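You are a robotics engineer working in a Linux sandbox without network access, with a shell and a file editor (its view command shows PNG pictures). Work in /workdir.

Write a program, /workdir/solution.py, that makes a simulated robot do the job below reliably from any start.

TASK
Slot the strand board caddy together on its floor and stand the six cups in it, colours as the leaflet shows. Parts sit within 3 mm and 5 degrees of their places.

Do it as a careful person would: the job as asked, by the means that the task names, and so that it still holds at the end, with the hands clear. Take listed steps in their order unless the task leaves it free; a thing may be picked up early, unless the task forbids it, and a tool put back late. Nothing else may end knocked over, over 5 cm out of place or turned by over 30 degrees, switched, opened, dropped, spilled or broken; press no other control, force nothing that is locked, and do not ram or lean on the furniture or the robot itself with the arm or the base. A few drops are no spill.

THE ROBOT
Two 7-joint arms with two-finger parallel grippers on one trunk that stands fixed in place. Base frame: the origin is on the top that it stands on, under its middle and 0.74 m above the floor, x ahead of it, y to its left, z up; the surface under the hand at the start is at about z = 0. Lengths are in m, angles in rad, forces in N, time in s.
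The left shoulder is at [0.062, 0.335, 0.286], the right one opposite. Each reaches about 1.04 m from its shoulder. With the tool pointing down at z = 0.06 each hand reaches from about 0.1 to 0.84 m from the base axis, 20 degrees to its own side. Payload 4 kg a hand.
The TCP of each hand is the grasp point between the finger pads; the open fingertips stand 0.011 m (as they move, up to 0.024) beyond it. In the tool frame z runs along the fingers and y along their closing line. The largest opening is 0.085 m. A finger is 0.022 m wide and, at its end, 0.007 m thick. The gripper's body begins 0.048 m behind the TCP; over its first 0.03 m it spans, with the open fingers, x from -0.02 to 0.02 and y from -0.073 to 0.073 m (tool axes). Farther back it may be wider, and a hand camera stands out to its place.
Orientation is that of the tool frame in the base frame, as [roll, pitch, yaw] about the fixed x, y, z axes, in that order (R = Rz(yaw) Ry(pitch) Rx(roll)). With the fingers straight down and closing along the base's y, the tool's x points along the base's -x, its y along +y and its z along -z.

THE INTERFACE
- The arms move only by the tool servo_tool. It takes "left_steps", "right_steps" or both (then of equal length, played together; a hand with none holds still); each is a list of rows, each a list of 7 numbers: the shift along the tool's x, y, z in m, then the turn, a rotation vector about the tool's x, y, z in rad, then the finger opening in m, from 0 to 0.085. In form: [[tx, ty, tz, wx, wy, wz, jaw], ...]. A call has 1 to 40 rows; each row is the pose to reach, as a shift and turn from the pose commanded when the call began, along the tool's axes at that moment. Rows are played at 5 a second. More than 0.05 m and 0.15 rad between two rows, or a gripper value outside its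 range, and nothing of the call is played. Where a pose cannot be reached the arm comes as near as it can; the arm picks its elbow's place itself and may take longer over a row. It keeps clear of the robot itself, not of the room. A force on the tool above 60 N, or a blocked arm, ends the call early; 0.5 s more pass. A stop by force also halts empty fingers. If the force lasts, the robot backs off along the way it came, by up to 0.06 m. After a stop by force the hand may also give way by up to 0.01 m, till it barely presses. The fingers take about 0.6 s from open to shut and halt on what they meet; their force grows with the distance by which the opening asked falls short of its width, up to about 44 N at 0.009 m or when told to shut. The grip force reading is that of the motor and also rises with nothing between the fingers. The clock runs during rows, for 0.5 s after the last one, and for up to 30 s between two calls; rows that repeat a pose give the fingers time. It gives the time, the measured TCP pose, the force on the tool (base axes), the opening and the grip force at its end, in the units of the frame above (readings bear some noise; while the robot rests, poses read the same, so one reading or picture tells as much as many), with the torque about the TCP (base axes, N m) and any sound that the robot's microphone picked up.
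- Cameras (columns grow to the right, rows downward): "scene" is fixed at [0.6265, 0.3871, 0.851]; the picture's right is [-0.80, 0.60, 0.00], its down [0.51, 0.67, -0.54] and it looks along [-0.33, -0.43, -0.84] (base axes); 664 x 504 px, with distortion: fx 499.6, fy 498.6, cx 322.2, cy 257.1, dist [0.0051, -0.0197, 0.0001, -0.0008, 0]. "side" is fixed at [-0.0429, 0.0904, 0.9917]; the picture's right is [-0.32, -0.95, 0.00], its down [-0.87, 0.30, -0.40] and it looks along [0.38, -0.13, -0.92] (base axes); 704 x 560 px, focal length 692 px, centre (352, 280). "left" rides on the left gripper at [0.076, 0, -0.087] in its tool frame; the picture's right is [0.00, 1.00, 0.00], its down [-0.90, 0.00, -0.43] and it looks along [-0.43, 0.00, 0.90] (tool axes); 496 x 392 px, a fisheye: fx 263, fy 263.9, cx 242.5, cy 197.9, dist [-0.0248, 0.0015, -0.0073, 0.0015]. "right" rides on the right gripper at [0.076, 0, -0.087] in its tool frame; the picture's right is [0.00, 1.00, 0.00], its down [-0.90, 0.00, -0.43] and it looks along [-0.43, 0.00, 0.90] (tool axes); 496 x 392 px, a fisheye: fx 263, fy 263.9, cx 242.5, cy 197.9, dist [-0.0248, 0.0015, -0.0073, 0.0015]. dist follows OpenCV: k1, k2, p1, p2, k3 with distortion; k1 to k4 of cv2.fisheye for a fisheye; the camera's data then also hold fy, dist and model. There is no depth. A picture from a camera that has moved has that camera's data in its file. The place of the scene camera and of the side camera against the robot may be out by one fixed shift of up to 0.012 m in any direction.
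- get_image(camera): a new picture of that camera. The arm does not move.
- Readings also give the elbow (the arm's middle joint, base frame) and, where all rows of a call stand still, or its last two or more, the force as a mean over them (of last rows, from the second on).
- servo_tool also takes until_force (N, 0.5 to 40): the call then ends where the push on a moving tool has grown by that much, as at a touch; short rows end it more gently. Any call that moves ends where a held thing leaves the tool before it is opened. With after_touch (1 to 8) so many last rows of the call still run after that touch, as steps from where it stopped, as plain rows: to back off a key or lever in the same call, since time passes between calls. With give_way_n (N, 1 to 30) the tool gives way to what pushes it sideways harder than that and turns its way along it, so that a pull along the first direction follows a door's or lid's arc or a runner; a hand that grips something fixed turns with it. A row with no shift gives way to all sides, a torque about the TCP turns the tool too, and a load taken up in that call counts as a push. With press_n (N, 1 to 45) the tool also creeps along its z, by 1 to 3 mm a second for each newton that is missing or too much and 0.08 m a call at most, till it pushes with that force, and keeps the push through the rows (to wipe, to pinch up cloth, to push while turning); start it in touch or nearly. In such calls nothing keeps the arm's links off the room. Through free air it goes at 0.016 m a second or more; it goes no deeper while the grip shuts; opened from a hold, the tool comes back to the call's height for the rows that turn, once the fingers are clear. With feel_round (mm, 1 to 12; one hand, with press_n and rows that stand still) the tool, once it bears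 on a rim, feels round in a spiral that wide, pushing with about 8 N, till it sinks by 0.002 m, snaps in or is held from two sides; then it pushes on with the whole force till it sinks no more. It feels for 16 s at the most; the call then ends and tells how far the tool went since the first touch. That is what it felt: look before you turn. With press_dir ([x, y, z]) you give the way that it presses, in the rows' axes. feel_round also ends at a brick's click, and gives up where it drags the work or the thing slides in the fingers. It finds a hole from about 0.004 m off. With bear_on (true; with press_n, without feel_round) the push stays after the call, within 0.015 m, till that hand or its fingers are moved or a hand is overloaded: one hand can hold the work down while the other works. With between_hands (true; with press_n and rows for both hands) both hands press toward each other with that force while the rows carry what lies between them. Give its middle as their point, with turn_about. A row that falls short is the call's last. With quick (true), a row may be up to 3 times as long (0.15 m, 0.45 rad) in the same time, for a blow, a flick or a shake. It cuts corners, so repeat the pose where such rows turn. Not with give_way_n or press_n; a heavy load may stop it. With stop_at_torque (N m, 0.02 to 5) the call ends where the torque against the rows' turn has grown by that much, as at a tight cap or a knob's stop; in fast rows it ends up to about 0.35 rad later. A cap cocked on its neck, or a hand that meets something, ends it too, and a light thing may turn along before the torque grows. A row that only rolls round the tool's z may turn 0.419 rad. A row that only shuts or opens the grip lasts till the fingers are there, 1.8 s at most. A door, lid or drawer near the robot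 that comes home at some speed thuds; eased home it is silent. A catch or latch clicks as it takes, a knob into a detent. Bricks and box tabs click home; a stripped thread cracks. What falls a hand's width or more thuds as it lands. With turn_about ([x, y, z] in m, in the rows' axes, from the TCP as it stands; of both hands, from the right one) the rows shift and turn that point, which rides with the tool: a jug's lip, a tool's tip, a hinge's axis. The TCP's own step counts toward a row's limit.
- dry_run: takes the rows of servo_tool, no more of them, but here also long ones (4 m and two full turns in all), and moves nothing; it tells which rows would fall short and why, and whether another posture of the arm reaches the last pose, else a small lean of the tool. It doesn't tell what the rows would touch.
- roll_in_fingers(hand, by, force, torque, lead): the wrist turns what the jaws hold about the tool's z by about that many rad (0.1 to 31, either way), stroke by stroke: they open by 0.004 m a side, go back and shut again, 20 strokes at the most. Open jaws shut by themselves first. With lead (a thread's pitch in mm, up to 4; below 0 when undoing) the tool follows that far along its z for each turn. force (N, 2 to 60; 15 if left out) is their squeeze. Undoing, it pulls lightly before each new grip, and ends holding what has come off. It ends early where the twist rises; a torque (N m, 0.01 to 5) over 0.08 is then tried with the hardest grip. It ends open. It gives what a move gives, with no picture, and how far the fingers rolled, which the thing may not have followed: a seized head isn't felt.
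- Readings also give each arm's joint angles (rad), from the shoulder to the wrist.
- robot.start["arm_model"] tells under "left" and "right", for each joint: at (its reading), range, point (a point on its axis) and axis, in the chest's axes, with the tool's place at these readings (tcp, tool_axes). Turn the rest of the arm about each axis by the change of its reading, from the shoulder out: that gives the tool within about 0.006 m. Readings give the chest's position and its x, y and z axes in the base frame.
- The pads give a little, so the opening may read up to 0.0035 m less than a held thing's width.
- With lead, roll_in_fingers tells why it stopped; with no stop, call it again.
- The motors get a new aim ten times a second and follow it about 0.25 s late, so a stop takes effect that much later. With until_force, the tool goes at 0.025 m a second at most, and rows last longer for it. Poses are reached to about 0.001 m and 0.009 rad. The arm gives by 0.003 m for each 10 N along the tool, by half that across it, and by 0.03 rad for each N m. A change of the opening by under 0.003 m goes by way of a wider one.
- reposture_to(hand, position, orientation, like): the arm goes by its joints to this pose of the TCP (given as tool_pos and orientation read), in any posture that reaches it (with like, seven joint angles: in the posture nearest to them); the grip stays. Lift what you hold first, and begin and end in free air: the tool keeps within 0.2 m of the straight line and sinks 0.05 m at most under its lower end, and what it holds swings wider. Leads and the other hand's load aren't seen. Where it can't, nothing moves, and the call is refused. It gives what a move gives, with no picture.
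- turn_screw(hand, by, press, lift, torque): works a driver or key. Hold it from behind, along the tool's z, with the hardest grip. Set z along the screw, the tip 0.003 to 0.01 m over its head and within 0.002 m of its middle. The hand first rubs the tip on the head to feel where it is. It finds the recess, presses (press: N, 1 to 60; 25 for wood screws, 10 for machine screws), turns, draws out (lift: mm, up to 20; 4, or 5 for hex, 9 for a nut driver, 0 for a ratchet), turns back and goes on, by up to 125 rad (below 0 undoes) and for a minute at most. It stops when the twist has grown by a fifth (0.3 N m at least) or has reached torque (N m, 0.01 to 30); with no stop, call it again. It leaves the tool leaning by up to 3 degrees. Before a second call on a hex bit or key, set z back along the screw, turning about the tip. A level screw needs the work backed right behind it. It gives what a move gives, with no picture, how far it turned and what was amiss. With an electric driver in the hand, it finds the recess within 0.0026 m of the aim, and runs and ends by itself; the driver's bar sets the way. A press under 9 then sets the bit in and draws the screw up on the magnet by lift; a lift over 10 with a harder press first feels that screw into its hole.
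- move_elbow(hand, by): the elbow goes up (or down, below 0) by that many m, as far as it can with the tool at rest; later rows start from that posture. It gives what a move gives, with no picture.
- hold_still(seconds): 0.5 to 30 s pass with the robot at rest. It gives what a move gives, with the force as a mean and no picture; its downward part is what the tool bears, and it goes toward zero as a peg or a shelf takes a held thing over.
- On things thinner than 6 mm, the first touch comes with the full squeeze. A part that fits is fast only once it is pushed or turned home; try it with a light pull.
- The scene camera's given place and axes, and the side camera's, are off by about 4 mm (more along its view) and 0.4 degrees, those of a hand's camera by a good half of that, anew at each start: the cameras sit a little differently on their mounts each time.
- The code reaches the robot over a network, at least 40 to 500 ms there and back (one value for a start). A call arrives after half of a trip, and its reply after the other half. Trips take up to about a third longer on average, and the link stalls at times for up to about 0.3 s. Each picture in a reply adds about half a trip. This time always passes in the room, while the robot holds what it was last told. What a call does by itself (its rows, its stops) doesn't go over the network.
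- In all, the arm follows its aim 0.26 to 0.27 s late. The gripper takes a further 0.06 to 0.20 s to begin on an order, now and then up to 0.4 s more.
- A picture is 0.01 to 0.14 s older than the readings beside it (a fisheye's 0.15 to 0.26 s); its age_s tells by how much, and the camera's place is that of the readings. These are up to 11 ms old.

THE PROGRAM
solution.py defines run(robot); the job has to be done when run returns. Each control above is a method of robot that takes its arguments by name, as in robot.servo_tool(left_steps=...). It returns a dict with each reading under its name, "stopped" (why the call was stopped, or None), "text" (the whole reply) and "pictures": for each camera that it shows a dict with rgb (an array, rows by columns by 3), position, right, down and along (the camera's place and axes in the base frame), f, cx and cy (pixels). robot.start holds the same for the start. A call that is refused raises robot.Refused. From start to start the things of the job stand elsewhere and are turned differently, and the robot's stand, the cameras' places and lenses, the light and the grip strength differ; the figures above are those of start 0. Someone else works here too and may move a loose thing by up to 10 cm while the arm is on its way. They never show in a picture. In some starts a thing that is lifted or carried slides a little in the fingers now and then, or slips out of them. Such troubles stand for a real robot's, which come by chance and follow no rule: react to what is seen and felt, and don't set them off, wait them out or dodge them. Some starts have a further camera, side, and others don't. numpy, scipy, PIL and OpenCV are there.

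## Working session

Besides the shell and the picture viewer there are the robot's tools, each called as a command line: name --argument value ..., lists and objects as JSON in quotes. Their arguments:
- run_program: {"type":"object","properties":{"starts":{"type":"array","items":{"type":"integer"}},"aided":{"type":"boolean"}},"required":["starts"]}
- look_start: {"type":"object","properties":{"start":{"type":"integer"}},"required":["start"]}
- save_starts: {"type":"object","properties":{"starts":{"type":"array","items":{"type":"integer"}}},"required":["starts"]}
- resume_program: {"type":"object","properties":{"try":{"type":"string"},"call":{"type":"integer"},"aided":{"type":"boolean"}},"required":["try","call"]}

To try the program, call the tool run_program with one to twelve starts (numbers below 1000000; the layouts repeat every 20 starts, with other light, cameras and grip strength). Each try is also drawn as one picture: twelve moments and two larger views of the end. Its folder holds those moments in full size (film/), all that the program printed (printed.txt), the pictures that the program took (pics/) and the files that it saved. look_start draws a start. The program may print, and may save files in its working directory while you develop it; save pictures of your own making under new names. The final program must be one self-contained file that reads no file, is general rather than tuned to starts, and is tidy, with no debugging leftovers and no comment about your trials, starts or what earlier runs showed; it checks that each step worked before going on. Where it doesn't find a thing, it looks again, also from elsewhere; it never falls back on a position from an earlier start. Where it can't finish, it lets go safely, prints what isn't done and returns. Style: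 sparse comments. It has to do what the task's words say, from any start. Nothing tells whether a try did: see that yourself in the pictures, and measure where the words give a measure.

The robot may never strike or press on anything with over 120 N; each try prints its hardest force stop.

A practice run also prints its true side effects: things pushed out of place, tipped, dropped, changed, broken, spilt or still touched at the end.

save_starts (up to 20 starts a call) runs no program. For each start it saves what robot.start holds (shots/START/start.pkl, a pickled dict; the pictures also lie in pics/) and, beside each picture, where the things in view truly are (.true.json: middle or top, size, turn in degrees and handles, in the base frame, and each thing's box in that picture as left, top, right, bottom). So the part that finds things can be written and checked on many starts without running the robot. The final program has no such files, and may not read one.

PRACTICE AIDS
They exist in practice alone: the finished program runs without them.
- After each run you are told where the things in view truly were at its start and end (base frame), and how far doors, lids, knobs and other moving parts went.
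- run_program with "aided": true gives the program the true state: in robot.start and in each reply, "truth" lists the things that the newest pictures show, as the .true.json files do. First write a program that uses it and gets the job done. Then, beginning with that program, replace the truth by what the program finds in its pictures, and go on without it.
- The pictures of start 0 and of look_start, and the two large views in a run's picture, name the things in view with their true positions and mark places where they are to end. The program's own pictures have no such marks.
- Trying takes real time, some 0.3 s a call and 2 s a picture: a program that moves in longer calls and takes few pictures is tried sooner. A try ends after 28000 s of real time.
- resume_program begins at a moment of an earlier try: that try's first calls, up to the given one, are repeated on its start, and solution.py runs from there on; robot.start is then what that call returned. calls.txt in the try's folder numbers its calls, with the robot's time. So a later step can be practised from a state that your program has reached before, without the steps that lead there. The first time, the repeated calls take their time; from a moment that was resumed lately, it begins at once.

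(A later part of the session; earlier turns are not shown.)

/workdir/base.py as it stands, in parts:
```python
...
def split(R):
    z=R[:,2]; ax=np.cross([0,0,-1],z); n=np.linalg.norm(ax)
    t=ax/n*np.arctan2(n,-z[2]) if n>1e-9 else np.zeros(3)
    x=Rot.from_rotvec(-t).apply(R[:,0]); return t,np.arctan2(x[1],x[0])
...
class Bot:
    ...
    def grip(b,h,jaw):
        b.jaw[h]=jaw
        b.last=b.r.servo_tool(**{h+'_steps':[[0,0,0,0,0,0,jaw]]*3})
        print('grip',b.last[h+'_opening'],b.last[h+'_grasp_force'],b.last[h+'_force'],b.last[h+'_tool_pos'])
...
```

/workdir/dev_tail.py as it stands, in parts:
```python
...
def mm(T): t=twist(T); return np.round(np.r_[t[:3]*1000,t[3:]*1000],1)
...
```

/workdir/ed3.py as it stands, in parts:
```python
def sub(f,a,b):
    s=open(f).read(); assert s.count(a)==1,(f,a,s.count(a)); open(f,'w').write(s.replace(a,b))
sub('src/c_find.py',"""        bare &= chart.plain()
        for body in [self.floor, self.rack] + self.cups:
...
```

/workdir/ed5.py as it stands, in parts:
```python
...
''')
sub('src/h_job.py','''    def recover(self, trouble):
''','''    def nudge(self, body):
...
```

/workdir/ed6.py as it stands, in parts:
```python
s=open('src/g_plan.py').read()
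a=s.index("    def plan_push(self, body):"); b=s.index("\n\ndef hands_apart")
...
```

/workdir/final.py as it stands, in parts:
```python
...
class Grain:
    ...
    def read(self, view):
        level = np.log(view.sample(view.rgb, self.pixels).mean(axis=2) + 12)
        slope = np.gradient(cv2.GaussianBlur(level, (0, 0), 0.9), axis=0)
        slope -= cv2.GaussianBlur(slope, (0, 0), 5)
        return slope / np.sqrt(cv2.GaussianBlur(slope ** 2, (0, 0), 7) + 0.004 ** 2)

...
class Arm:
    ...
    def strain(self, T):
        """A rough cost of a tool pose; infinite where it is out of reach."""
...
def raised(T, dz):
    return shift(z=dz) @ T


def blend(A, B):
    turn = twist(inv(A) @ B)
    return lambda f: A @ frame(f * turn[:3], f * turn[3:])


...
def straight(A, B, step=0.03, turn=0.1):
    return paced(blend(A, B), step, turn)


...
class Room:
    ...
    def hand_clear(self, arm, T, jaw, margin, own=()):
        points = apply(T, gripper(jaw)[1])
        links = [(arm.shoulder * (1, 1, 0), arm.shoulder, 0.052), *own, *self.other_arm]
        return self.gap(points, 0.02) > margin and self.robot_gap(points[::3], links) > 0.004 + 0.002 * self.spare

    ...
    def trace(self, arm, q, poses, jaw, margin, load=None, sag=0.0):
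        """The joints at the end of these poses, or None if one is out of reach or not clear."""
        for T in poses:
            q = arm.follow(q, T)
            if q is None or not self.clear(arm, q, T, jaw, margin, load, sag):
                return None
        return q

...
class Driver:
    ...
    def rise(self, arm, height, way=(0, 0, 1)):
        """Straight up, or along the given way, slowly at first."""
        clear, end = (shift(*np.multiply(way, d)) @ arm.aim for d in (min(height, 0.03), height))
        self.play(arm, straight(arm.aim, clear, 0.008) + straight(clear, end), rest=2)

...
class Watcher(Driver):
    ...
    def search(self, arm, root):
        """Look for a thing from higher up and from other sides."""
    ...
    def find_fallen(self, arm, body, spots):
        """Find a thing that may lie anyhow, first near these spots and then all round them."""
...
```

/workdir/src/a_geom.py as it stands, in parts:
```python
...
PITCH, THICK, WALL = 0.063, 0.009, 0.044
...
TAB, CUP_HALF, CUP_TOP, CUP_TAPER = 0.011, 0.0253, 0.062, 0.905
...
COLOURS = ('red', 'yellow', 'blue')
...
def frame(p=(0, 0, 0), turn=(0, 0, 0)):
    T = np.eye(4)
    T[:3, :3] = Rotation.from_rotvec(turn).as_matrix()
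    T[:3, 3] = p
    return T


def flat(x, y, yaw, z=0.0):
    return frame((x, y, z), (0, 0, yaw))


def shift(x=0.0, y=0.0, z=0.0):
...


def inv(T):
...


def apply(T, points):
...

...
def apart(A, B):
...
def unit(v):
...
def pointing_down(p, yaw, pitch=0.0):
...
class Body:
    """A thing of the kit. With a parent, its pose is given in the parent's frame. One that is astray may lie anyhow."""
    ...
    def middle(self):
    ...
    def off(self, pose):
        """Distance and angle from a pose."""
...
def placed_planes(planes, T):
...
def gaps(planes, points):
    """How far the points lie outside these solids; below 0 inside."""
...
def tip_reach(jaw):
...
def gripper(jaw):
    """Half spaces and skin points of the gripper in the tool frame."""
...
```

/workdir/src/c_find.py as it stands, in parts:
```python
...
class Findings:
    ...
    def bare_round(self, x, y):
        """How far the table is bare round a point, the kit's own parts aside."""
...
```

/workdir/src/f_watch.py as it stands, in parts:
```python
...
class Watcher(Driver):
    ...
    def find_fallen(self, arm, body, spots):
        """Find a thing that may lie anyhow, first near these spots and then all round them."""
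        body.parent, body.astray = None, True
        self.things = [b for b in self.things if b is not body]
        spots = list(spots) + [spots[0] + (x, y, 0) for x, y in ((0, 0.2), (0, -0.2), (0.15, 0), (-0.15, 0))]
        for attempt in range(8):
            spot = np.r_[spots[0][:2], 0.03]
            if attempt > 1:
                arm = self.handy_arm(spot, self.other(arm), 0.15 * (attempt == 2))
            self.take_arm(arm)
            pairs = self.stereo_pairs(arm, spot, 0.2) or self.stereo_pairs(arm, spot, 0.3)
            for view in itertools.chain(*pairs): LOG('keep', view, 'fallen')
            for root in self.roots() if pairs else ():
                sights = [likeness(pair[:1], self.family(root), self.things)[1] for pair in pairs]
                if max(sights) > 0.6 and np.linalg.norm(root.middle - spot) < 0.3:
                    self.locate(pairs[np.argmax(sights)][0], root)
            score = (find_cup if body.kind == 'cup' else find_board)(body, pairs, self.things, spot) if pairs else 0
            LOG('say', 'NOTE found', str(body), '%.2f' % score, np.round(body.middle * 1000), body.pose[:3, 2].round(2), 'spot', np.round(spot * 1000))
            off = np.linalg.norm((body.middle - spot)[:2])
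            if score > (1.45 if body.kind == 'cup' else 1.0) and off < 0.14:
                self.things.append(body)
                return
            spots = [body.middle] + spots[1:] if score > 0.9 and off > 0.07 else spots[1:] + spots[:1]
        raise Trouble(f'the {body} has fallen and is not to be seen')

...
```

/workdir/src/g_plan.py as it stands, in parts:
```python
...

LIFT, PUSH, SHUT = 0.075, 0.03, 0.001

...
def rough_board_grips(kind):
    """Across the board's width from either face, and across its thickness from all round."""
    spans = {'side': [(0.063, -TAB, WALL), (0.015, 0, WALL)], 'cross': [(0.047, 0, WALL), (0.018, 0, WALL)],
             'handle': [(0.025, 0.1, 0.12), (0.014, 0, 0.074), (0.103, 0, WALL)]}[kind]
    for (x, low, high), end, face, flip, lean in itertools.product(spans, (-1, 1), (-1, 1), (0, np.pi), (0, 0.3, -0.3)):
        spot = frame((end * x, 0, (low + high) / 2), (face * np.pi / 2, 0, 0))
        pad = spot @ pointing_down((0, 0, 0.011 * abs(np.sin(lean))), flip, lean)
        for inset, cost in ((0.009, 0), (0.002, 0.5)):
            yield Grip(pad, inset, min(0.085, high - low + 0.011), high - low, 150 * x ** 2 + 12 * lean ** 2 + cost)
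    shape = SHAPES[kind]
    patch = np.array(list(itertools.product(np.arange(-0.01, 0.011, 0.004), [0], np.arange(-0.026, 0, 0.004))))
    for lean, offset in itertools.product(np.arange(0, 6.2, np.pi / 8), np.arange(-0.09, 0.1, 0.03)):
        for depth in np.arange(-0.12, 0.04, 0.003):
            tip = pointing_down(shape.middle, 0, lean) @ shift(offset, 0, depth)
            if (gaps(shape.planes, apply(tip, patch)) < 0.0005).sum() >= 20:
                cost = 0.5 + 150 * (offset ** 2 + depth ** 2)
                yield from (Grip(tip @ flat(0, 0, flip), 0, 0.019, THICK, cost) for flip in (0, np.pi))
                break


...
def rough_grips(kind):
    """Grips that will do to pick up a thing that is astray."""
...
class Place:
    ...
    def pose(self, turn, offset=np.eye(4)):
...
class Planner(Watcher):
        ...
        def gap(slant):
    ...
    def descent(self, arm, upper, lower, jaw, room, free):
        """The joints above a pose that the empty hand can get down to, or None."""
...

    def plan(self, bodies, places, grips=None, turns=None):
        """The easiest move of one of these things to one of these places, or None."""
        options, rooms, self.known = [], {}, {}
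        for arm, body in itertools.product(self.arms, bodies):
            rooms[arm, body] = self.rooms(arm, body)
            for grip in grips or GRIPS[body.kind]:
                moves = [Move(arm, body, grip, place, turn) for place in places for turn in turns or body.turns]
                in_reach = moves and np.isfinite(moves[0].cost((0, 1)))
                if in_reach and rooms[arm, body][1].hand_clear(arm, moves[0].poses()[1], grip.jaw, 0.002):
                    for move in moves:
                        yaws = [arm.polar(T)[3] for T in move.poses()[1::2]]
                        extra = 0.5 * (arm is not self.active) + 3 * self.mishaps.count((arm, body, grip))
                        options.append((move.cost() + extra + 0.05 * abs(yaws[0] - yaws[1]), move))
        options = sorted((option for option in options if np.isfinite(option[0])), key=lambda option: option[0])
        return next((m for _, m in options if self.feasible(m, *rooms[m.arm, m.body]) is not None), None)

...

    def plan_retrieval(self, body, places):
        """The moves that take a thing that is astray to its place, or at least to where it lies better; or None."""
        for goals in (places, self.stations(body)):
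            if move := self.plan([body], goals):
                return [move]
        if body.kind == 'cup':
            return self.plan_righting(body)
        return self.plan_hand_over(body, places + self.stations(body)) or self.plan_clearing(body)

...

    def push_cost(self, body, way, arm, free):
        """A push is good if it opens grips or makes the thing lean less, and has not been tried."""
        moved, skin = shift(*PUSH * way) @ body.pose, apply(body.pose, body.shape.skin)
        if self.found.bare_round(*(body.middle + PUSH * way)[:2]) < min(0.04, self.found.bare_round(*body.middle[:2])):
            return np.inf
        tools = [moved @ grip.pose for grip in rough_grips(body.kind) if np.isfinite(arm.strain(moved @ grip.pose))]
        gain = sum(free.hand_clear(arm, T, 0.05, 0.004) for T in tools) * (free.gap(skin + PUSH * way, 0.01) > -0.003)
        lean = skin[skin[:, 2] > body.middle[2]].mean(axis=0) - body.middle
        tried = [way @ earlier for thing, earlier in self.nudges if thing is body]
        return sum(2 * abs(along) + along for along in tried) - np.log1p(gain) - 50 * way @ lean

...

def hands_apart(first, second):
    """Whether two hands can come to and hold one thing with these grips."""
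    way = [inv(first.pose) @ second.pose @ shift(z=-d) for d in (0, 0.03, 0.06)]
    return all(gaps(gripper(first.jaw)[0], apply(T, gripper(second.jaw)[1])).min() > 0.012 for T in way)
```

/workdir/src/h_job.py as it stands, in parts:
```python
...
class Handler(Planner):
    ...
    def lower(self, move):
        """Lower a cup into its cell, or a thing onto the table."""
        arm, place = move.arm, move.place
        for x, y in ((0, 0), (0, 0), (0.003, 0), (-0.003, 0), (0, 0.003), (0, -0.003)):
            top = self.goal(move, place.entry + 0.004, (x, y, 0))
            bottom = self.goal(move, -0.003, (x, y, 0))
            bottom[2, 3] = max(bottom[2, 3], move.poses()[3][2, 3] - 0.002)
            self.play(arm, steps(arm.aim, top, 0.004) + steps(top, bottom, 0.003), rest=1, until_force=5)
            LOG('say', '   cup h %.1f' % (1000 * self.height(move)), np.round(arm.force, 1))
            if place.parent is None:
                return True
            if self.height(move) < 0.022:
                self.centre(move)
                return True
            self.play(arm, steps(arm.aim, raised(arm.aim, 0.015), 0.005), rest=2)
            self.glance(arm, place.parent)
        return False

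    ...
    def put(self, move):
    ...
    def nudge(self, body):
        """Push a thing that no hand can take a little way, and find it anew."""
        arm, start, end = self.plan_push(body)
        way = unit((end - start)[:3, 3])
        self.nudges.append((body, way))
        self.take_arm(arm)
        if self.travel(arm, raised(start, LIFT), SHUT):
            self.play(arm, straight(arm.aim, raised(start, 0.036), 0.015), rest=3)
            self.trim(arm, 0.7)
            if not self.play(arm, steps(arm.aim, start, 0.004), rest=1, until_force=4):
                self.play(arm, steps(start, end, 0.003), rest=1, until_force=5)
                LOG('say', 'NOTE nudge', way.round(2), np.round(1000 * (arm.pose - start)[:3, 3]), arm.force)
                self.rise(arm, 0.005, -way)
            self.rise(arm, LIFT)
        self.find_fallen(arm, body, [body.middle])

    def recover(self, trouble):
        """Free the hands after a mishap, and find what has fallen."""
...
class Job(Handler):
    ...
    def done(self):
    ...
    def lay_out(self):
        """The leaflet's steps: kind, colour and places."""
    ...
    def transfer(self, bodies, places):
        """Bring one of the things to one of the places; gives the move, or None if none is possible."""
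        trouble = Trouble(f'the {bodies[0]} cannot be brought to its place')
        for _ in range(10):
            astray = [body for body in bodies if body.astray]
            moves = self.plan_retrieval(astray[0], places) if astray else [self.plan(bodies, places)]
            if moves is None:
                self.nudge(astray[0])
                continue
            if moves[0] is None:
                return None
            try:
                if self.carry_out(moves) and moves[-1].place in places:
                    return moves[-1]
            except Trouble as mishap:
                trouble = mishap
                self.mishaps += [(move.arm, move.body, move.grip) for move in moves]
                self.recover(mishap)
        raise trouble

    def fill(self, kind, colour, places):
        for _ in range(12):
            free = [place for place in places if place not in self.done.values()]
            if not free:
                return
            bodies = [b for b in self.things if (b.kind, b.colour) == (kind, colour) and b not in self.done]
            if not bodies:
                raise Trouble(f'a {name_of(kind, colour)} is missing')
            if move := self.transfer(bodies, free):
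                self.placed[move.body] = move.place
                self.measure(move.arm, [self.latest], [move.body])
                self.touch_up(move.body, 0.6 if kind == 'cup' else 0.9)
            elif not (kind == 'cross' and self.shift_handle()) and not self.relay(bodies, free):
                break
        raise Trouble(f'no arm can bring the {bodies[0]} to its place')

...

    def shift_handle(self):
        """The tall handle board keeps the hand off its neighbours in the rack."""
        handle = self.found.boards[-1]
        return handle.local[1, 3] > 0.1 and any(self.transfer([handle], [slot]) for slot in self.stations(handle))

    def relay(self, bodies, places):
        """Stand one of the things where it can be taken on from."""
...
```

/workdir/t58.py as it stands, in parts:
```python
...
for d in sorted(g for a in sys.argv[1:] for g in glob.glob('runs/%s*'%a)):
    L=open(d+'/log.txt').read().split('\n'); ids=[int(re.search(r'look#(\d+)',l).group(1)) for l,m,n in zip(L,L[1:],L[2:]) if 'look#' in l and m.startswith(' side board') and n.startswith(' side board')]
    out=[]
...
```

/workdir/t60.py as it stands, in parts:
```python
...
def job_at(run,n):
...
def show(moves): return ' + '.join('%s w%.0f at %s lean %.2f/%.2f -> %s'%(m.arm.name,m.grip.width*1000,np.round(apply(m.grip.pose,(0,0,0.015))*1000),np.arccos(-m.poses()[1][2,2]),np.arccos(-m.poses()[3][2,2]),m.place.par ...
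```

```bash
cd /workdir && cat > ed7.py <<'EOF'
exec(open('ed3.py').read().split("sub('src")[0])
g='src/g_plan.py'; h='src/h_job.py'
sub(g,"LIFT, PUSH, SHUT = 0.075, 0.03, 0.001","LIFT, SHUT = 0.075, 0.001")
sub(g,"""    spans = {'side': [(0.063, -TAB, WALL), (0.015, 0, WALL)], 'cross': [(0.047, 0, WALL), (0.018, 0, WALL)],
             'handle': [(0.025, 0.1, 0.12), (0.014, 0, 0.074), (0.103, 0, WALL)]}[kind]
""","""    spans = {'side': [(0.063, -TAB, WALL), (0.015, 0, WALL), (0.106, 0, WALL)],
             'cross': [(0.047, 0, WALL), (0.018, 0, WALL), (0.074, 0, WALL)],
             'handle': [(0.025, 0.1, 0.12), (0.014, 0, 0.074), (0.103, 0, WALL)]}[kind]
""")
sub(g,"""    for lean, offset in itertools.product(np.arange(0, 6.2, np.pi / 8), np.arange(-0.09, 0.1, 0.03)):
        for depth in np.arange(-0.12, 0.04, 0.003):
            tip = pointing_down(shape.middle, 0, lean) @ shift(offset, 0, depth)
            if (gaps(shape.planes, apply(tip, patch)) < 0.0005).sum() >= 20:
                cost = 0.5 + 150 * (offset ** 2 + depth ** 2)
""","""    deep = itertools.product(np.arange(0, 6.2, np.pi / 8), np.arange(-0.09, 0.1, 0.03), [20])
    for lean, offset, covered in [*deep, *itertools.product((0, np.pi), (-0.018, 0.018), [15])]:
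        for depth in np.arange(-0.12, 0.04, 0.003):
            tip = pointing_down(shape.middle, 0, lean) @ shift(offset, 0, depth)
            if (gaps(shape.planes, apply(tip, patch)) < 0.0005).sum() >= covered:
                cost = 0.5 + 150 * (offset ** 2 + depth ** 2) + (covered < 20)
""")
sub(g,'''    def plan(self, bodies, places, grips=None, turns=None):
        """The easiest move of one of these things to one of these places, or None."""
        options, rooms, self.known = [], {}, {}
''','''    def unobstructed(self, body, place):
        strays = [placed_planes(b.shape.planes, b.pose) for b in self.things if b.astray and b is not body]
        return all(gaps(planes, apply(place.pose(0, shift(z=z)), body.shape.skin)).min() > 0.002
                   for planes in strays for z in (0, 0.02, 0.04))

    def plan(self, bodies, places, grips=None, turns=None):
        """The easiest move of one of these things to one of these places, or None."""
        options, rooms, self.known = [], {}, {}
        places = [place for place in places if all(self.unobstructed(body, place) for body in bodies)]
''')
s=open(g).read()
a=s.index("    def push_cost(self"); b=s.index("\n\ndef hands_apart")
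s=s[:a]+'''    def push_cost(self, body, way, rooms):
        """A push is good if it opens grips, or else if it makes a thing steeper against what it leans on."""
        if self.found.bare_round(*(body.middle + way)[:2]) < min(0.04, self.found.bare_round(*body.middle[:2])):
            return np.inf
        tried = [unit(way) @ earlier for thing, earlier in self.nudges if thing is body]
        cost, skin = sum(2 * abs(along) - along for along in tried) + 20 * np.linalg.norm(way), body.shape.skin
        if min(rooms[self.active][1].gap(apply(shift(*way * f) @ body.pose, skin), 0.01) for f in (0.3, 0.6, 1)) < -0.003:
            upper = apply(body.pose, skin) - body.middle
            return cost + 2 - 300 * unit(way) @ upper[upper[:, 2] > 0].mean(axis=0)
        tools = [(shift(*way) @ body.pose @ grip.pose, grip.jaw) for grip in rough_grips(body.kind)]
        return cost - np.log1p(sum(arm.strain(T) < 2 and free.hand_clear(arm, T, jaw, 0.003)
                                   for arm, (_, free) in rooms.items() for T, jaw in tools))

    def pushes(self, body, track, length, free):
        """Starts and ends for the shut fingers to push a thing along a track's x, each as low as it can be."""
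        planes, hand, way = placed_planes(body.shape.planes, body.pose), gripper(SHUT)[1], track[:3, 0]
        for aside, quarter in itertools.product((0, 0.015, -0.015, 0.05, -0.05), range(4)):
            for z in np.arange(0.003, body.middle[2] + 0.003, 0.002):
                level = track @ pointing_down((0, aside, z + tip_reach(SHUT)), quarter * np.pi / 2)
                tips = apply(level, hand[hand[:, 2] > 0])
                touch = next((x for x in np.arange(-0.15, 0, 0.003) if gaps(planes, tips + x * way).min() < 0.002), None)
                ends = [] if touch is None else [shift(*(touch + x) * way) @ level for x in (-0.008, length)]
                if ends and all(free.gap(apply(blend(*ends)(f), hand), 0.02) > 0.002 for f in np.linspace(0, 1, 7)):
                    yield ends
                    break

    def plan_push(self, body):
        """The arm, start and end of a push that may bring a thing to where it can be taken, or None."""
        axis, rooms = body.pose[:3, np.abs(body.pose[2, :3]).argmin()], {arm: self.rooms(arm, body) for arm in self.arms}
        tracks = [flat(*body.middle[:2], np.arctan2(axis[1], axis[0]) + quarter * np.pi / 2) for quarter in range(4)]
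        options = [(self.push_cost(body, length * T[:3, 0], rooms), T, length) for T in tracks for length in (0.03, 0.055)]
        for cost, track, length in sorted((o for o in options if np.isfinite(o[0])), key=lambda option: option[0]):
            ways = [(arm, *ends) for ends in self.pushes(body, track, length, rooms[self.active][1]) for arm in self.arms]
            costs, self.known = [arm.strain(start) + 50 * abs((inv(track) @ start)[1, 3]) for arm, start, _ in ways], {}
            LOG('say', '   push option', track[:2, 0].round(2), length, '%.2f' % cost, len(ways))
            for arm, start, end in (ways[i] for i in np.argsort(costs) if np.isfinite(costs[i])):
                room, free = rooms[arm]
                q = self.descent(arm, raised(start, LIFT), start, SHUT, room, room)
                if q is not None and self.found.bare_round(*start[:2, 3]) > 0.01:
                    if free.trace(arm, q, straight(raised(end, LIFT), end), SHUT, 0.002) is not None:
                        return arm, start, end
        return None
'''+s[b:]
open(g,'w').write(s)
sub(h,'''        """Push a thing that no hand can take a little way, and find it anew."""
        arm, start, end = self.plan_push(body)
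        way = unit((end - start)[:3, 3])
''','''        """Push a thing that no hand can take a little way and find it anew; False if that cannot be done."""
        if sum(thing is body for thing, _ in self.nudges) >= 4 or not (push := self.plan_push(body)):
            return False
        arm, start, end = push
        way = unit((end - start)[:3, 3])
''')
sub(h,"""rest=1, until_force=5)
                LOG('say', 'NOTE nudge'""","""rest=1, until_force=4)
                LOG('say', 'NOTE nudge'""")
sub(h,"""            self.rise(arm, LIFT)
        self.find_fallen(arm, body, [body.middle])
""","""            self.rise(arm, LIFT)
        self.find_fallen(arm, body, [body.middle])
        return True
""")
sub(h,"""            astray = [body for body in bodies if body.astray]
            moves = self.plan_retrieval(astray[0], places) if astray else [self.plan(bodies, places)]
            if moves is None:
                self.nudge(astray[0])
                continue
            if moves[0] is None:
""","""            retrievals = (self.plan_retrieval(body, places) for body in bodies if body.astray)
            moves = next(filter(None, retrievals), None) or [self.plan([b for b in bodies if not b.astray], places)]
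            if moves[0] is None:
""")
sub(h,"""        for _ in range(12):
            free = [place""","""        for _ in range(16):
            free = [place""")
sub(h,"""            elif not (kind == 'cross' and self.shift_handle()) and not self.relay(bodies, free):
                break
""","""            elif not self.make_way(bodies, free):
                break
""")
sub(h,'''    def shift_handle(self):
''','''    def make_way(self, bodies, places):
        """Change how things stand, since none of these can be brought to its place; False if there is no means."""
        standing = [body for body in bodies if not body.astray]
        if standing and (standing[0].kind == 'cross' and self.shift_handle() or self.relay(standing, places)):
            return True
        return any(self.nudge(body) for body in bodies if body.astray)

    def shift_handle(self):
''')
EOF
python ed7.py; cat > t73.py <<'EOF'
exec(open('t60.py').read())
import time,re
def LOG(what,*a):
    if what=='say': print(*a)
def state(run,k):
    """job after the k-th 'found' line"""
    L=open(run+'/log.txt').read().split('\n'); idx=[i for i,l in enumerate(L) if 'NOTE found' in l][k]
    n=next(int(m.group(1)) for l in L[idx:] if (m:=re.search(r'#(\d+)',l))); 
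    # the pose found is in the next saved state unless the thing was being looked for again
    job=job_at(run,n)
    kind=L[idx].split()[3]
    if not any(b.astray for b in job.things):
        g=[l for l in L[:idx] if 'guess' in l][-4:]; g=[l for l in g if 'share' in l]
        best=max(g,key=lambda l:float(l.split()[3])+float(l.split()[6])); v=np.array([float(x) for x in best.split('[')[1].split(']')[0].split()])/1000
        T=frame(v[:3],v[3:]); same=[b for b in job.things if b.kind==kind and apart(b.pose,T)[0]<0.004]
        b=same[0] if same else Body(kind,T); b.put(T); b.astray=True
        if not same: job.things.append(b)
    job.active=job.arms[1]; job.found.boards=[b for b in job.things if b.kind=='handle']; job.found.pattern=COLOURS*2; job.lay_out()
    return job
for a in sys.argv[1:]:
    run,k=a.split(':'); job=state('runs/'+run,int(k)); b=[b for b in job.things if b.astray][0]; print(a,b,np.round(b.middle*1000),b.pose[:3,2].round(2))
    places=[p for kk,c,ps in job.stages if kk==b.kind for p in ps if not any(o.kind==b.kind and o.off(p.pose(0))[0]<0.005 for o in job.things)]
    t=time.time(); m=job.plan_retrieval(b,places); print('  retrieval',m and show(m),'%.0fs'%(time.time()-t))
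    if not m:
        m=job.plan([o for o in job.things if o.kind==b.kind and o.parent is job.rack],places); print('  other',m and (show([m]),np.round(m.body.middle*1000)))
        t=time.time(); p=job.plan_push(b); print('  push',p and (p[0].name,mm(p[1])[:3],mm(p[2])[:3]),'%.0fs'%(time.time()-t))
EOF
export OMP_NUM_THREADS=1; (python t73.py 042_start296:1 042_start296:2 042_start296:3 042_start282:0 042_start282:1 > o1.txt 2>&1 & python t73.py 038_start276:1 042_start283:1 042_start283:3 042_start283:5 042_start283:6 > o2.txt 2>&1; wait); cat o1.txt o2.txt | cut -c1-220
```

```text
Traceback (most recent call last):
  File "/workdir/t73.py", line 21, in <module>
    run,k=a.split(':'); job=state('runs/'+run,int(k)); b=[b for b in job.things if b.astray][0]; print(a,b,np.round(b.middle*1000),b.pose[:3,2].round(2))
                            ~~~~~^^^^^^^^^^^^^^^^^^^^
  File "/workdir/t73.py", line 14, in state
    best=max(g,key=lambda l:float(l.split()[3])+float(l.split()[6])); v=np.array([float(x) for x in best.split('[')[1].split(']')[0].split()])/1000
  File "/workdir/t73.py", line 14, in <lambda>
    best=max(g,key=lambda l:float(l.split()[3])+float(l.split()[6])); v=np.array([float(x) for x in best.split('[')[1].split(']')[0].split()])/1000
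                            ~~~~~^^^^^^^^^^^^^^
ValueError: could not convert string to float: 'ag'
038_start276:1 cross board [324. 191.  34.] [ 0.77 -0.19  0.61]
  retrieval None 17s
  other ('right w9 at [ 0.  0. 29.] lean 0.00/0.00 -> floor', array([241., 213.,  28.]))
   push option [ 0.97 -0.24] 0.03 -0.33 10
  push ('right', array([286.9, 200.1,  51.5]), array([323.8, 191. ,  51.5])) 2s
Traceback (most recent call last):
  File "/workdir/t73.py", line 21, in <module>
    run,k=a.split(':'); job=state('runs/'+run,int(k)); b=[b for b in job.things if b.astray][0]; print(a,b,np.round(b.middle*1000),b.pose[:3,2].round(2))
                            ~~~~~^^^^^^^^^^^^^^^^^^^^
  File "/workdir/t73.py", line 14, in state
    best=max(g,key=lambda l:float(l.split()[3])+float(l.split()[6])); v=np.array([float(x) for x in best.split('[')[1].split(']')[0].split()])/1000
  File "/workdir/t73.py", line 14, in <lambda>
    best=max(g,key=lambda l:float(l.split()[3])+float(l.split()[6])); v=np.array([float(x) for x in best.split('[')[1].split(']')[0].split()])/1000
                            ~~~~~^^^^^^^^^^^^^^
ValueError: could not convert string to float: 'ag'
```

```bash
cd /workdir && ls && wc -l src/*.py && cat t73.py && cat build.sh && cat x11.py
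```

```text
bak
base.py
build.sh
ck
dev_tail.py
dv.py
ed1.py
ed2.py
ed3.py
ed4.py
ed5.py
ed6.py
ed7.py
fake.py
final.py
fits.py
fs.py
o1.txt
o2.txt
pecks.py
pics
runs
scan.py
shots
show_truth.py
solution.py
src
start0
strip.py
t1.py
t10.py
t11.py
t12.py
t13.py
t14.py
t15.py
t16.py
t17.py
t18.py
t19.py
t2.py
t20.py
t21.py
t22.py
t23.py
t24.py
t25.py
t26.py
t27.py
t28.py
t29.py
t3.py
t30.py
t31.py
t32.py
t33.py
t34.py
t35.py
t36.py
t37.py
t38.py
t39.py
t4.py
t40.py
t41.py
t42.py
t43.py
t44.py
t45.py
t46.py
t47.py
t48.py
t49.py
t5.py
t50.py
t51.py
t52.py
t53.py
t54.py
t55.py
t56.py
t57.py
t58.py
t59.py
t6.py
t60.py
t61.py
t62.py
t63.py
t64.py
t65.py
t66.py
t67.py
t68.py
t69.py
t7.py
t70.py
t71.py
t72.py
t73.py
t8.py
t9.py
tidy1.py
v
vis.py
x1.py
x10.py
x11.py
x2.py
x3.py
x4.py
x5.py
x6.py
x7.py
x8.py
x9.py
   319 src/a_geom.py
   219 src/b_vision.py
    48 src/b_z_grain.py
   228 src/c_find.py
   168 src/c_z_fallen.py
   245 src/d_motion.py
   174 src/e_driver.py
   203 src/f_watch.py
   350 src/g_plan.py
   480 src/h_job.py
  2434 total
exec(open('t60.py').read())
import time,re
def LOG(what,*a):
    if what=='say': print(*a)
def state(run,k):
    """job after the k-th 'found' line"""
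    L=open(run+'/log.txt').read().split('\n'); idx=[i for i,l in enumerate(L) if 'NOTE found' in l][k]
    n=next(int(m.group(1)) for l in L[idx:] if (m:=re.search(r'#(\d+)',l))); 
    # the pose found is in the next saved state unless the thing was being looked for again
    job=job_at(run,n)
    kind=L[idx].split()[3]
    if not any(b.astray for b in job.things):
        g=[l for l in L[:idx] if 'guess' in l][-4:]; g=[l for l in g if 'share' in l]
        best=max(g,key=lambda l:float(l.split()[3])+float(l.split()[6])); v=np.array([float(x) for x in best.split('[')[1].split(']')[0].split()])/1000
        T=frame(v[:3],v[3:]); same=[b for b in job.things if b.kind==kind and apart(b.pose,T)[0]<0.004]
        b=same[0] if same else Body(kind,T); b.put(T); b.astray=True
        if not same: job.things.append(b)
    job.active=job.arms[1]; job.found.boards=[b for b in job.things if b.kind=='handle']; job.found.pattern=COLOURS*2; job.lay_out()
    return job
for a in sys.argv[1:]:
    run,k=a.split(':'); job=state('runs/'+run,int(k)); b=[b for b in job.things if b.astray][0]; print(a,b,np.round(b.middle*1000),b.pose[:3,2].round(2))
    places=[p for kk,c,ps in job.stages if kk==b.kind for p in ps if not any(o.kind==b.kind and o.off(p.pose(0))[0]<0.005 for o in job.things)]
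    t=time.time(); m=job.plan_retrieval(b,places); print('  retrieval',m and show(m),'%.0fs'%(time.time()-t))
    if not m:
        m=job.plan([o for o in job.things if o.kind==b.kind and o.parent is job.rack],places); print('  other',m and (show([m]),np.round(m.body.middle*1000)))
        t=time.time(); p=job.plan_push(b); print('  push',p and (p[0].name,mm(p[1])[:3],mm(p[2])[:3]),'%.0fs'%(time.time()-t))
#!/bin/bash
cd /workdir; cat src/*.py > solution.py; for f in "$@"; do cat $f >> solution.py; done

_run11=run
def run(robot):
    """dev only: drop boards above the rack, tilted towards a neighbour; boards only"""
    seed=int(abs(robot.start['left_force'][0])*10+robot.start['pictures']['scene']['rgb'].sum())%100000
    rng=np.random.default_rng(seed); left=[5]
    put=Job.put; pick=Job.pick; was={}
    def picked(self,move):
        was['rack']=move.body.parent is self.rack; was['pose']=move.body.pose
        was['slot']=round(move.body.local[1,3]/RACK_PITCH)+3
        return pick(self,move)
    def dropping(self,move):
        arm,body=move.arm,move.body
        taken={round(b.local[1,3]/RACK_PITCH)+3 for b in self.things if b.parent is self.rack}
        sides=[s for s in (-1,1) if was['slot']+s in taken]
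        if was['rack'] and left[0] and sides and rng.random()<(0.9 if body.kind=='cross' else 0.3):
            left[0]-=1; s=rng.choice(sides); tilt=rng.uniform(0.05,0.3); h=rng.uniform(0.035,0.06); off=rng.uniform(-0.004,0.004)
            R=self.rack.pose; slot=R@rack_slot(was['slot'],body.kind)
            goal=slot@shift(0,off,h)@frame(turn=(-s*tilt,0,0))@inv(slot)@was['pose']@inv(body.local)
            self.play(arm,straight(arm.aim,goal,0.01,0.05),rest=2)
            rows=[[0.0]*6+[0.022]]*5+[[0.0]*7]*5
            self.note(self.robot.servo_tool(**{arm.name+'_steps':rows}))
            LOG('say','NOTE dropped',str(body),'slot %d side %d tilt %.2f h %.0f off %.0f'%(was['slot'],s,tilt,h*1000,off*1000))
            self.note(self.robot.servo_tool(**{arm.name+'_steps':[[0.0]*7]*3}))
            self.check_holds(arm,[arm.aim])
        put(self,move)
    Job.put=dropping; Job.pick=picked
    lay=Job.lay_out
    def lay_out(self): lay(self); self.stages=self.stages[:3]
    Job.lay_out=lay_out; Job.make_room=lambda self:None
    _run11(robot)
```

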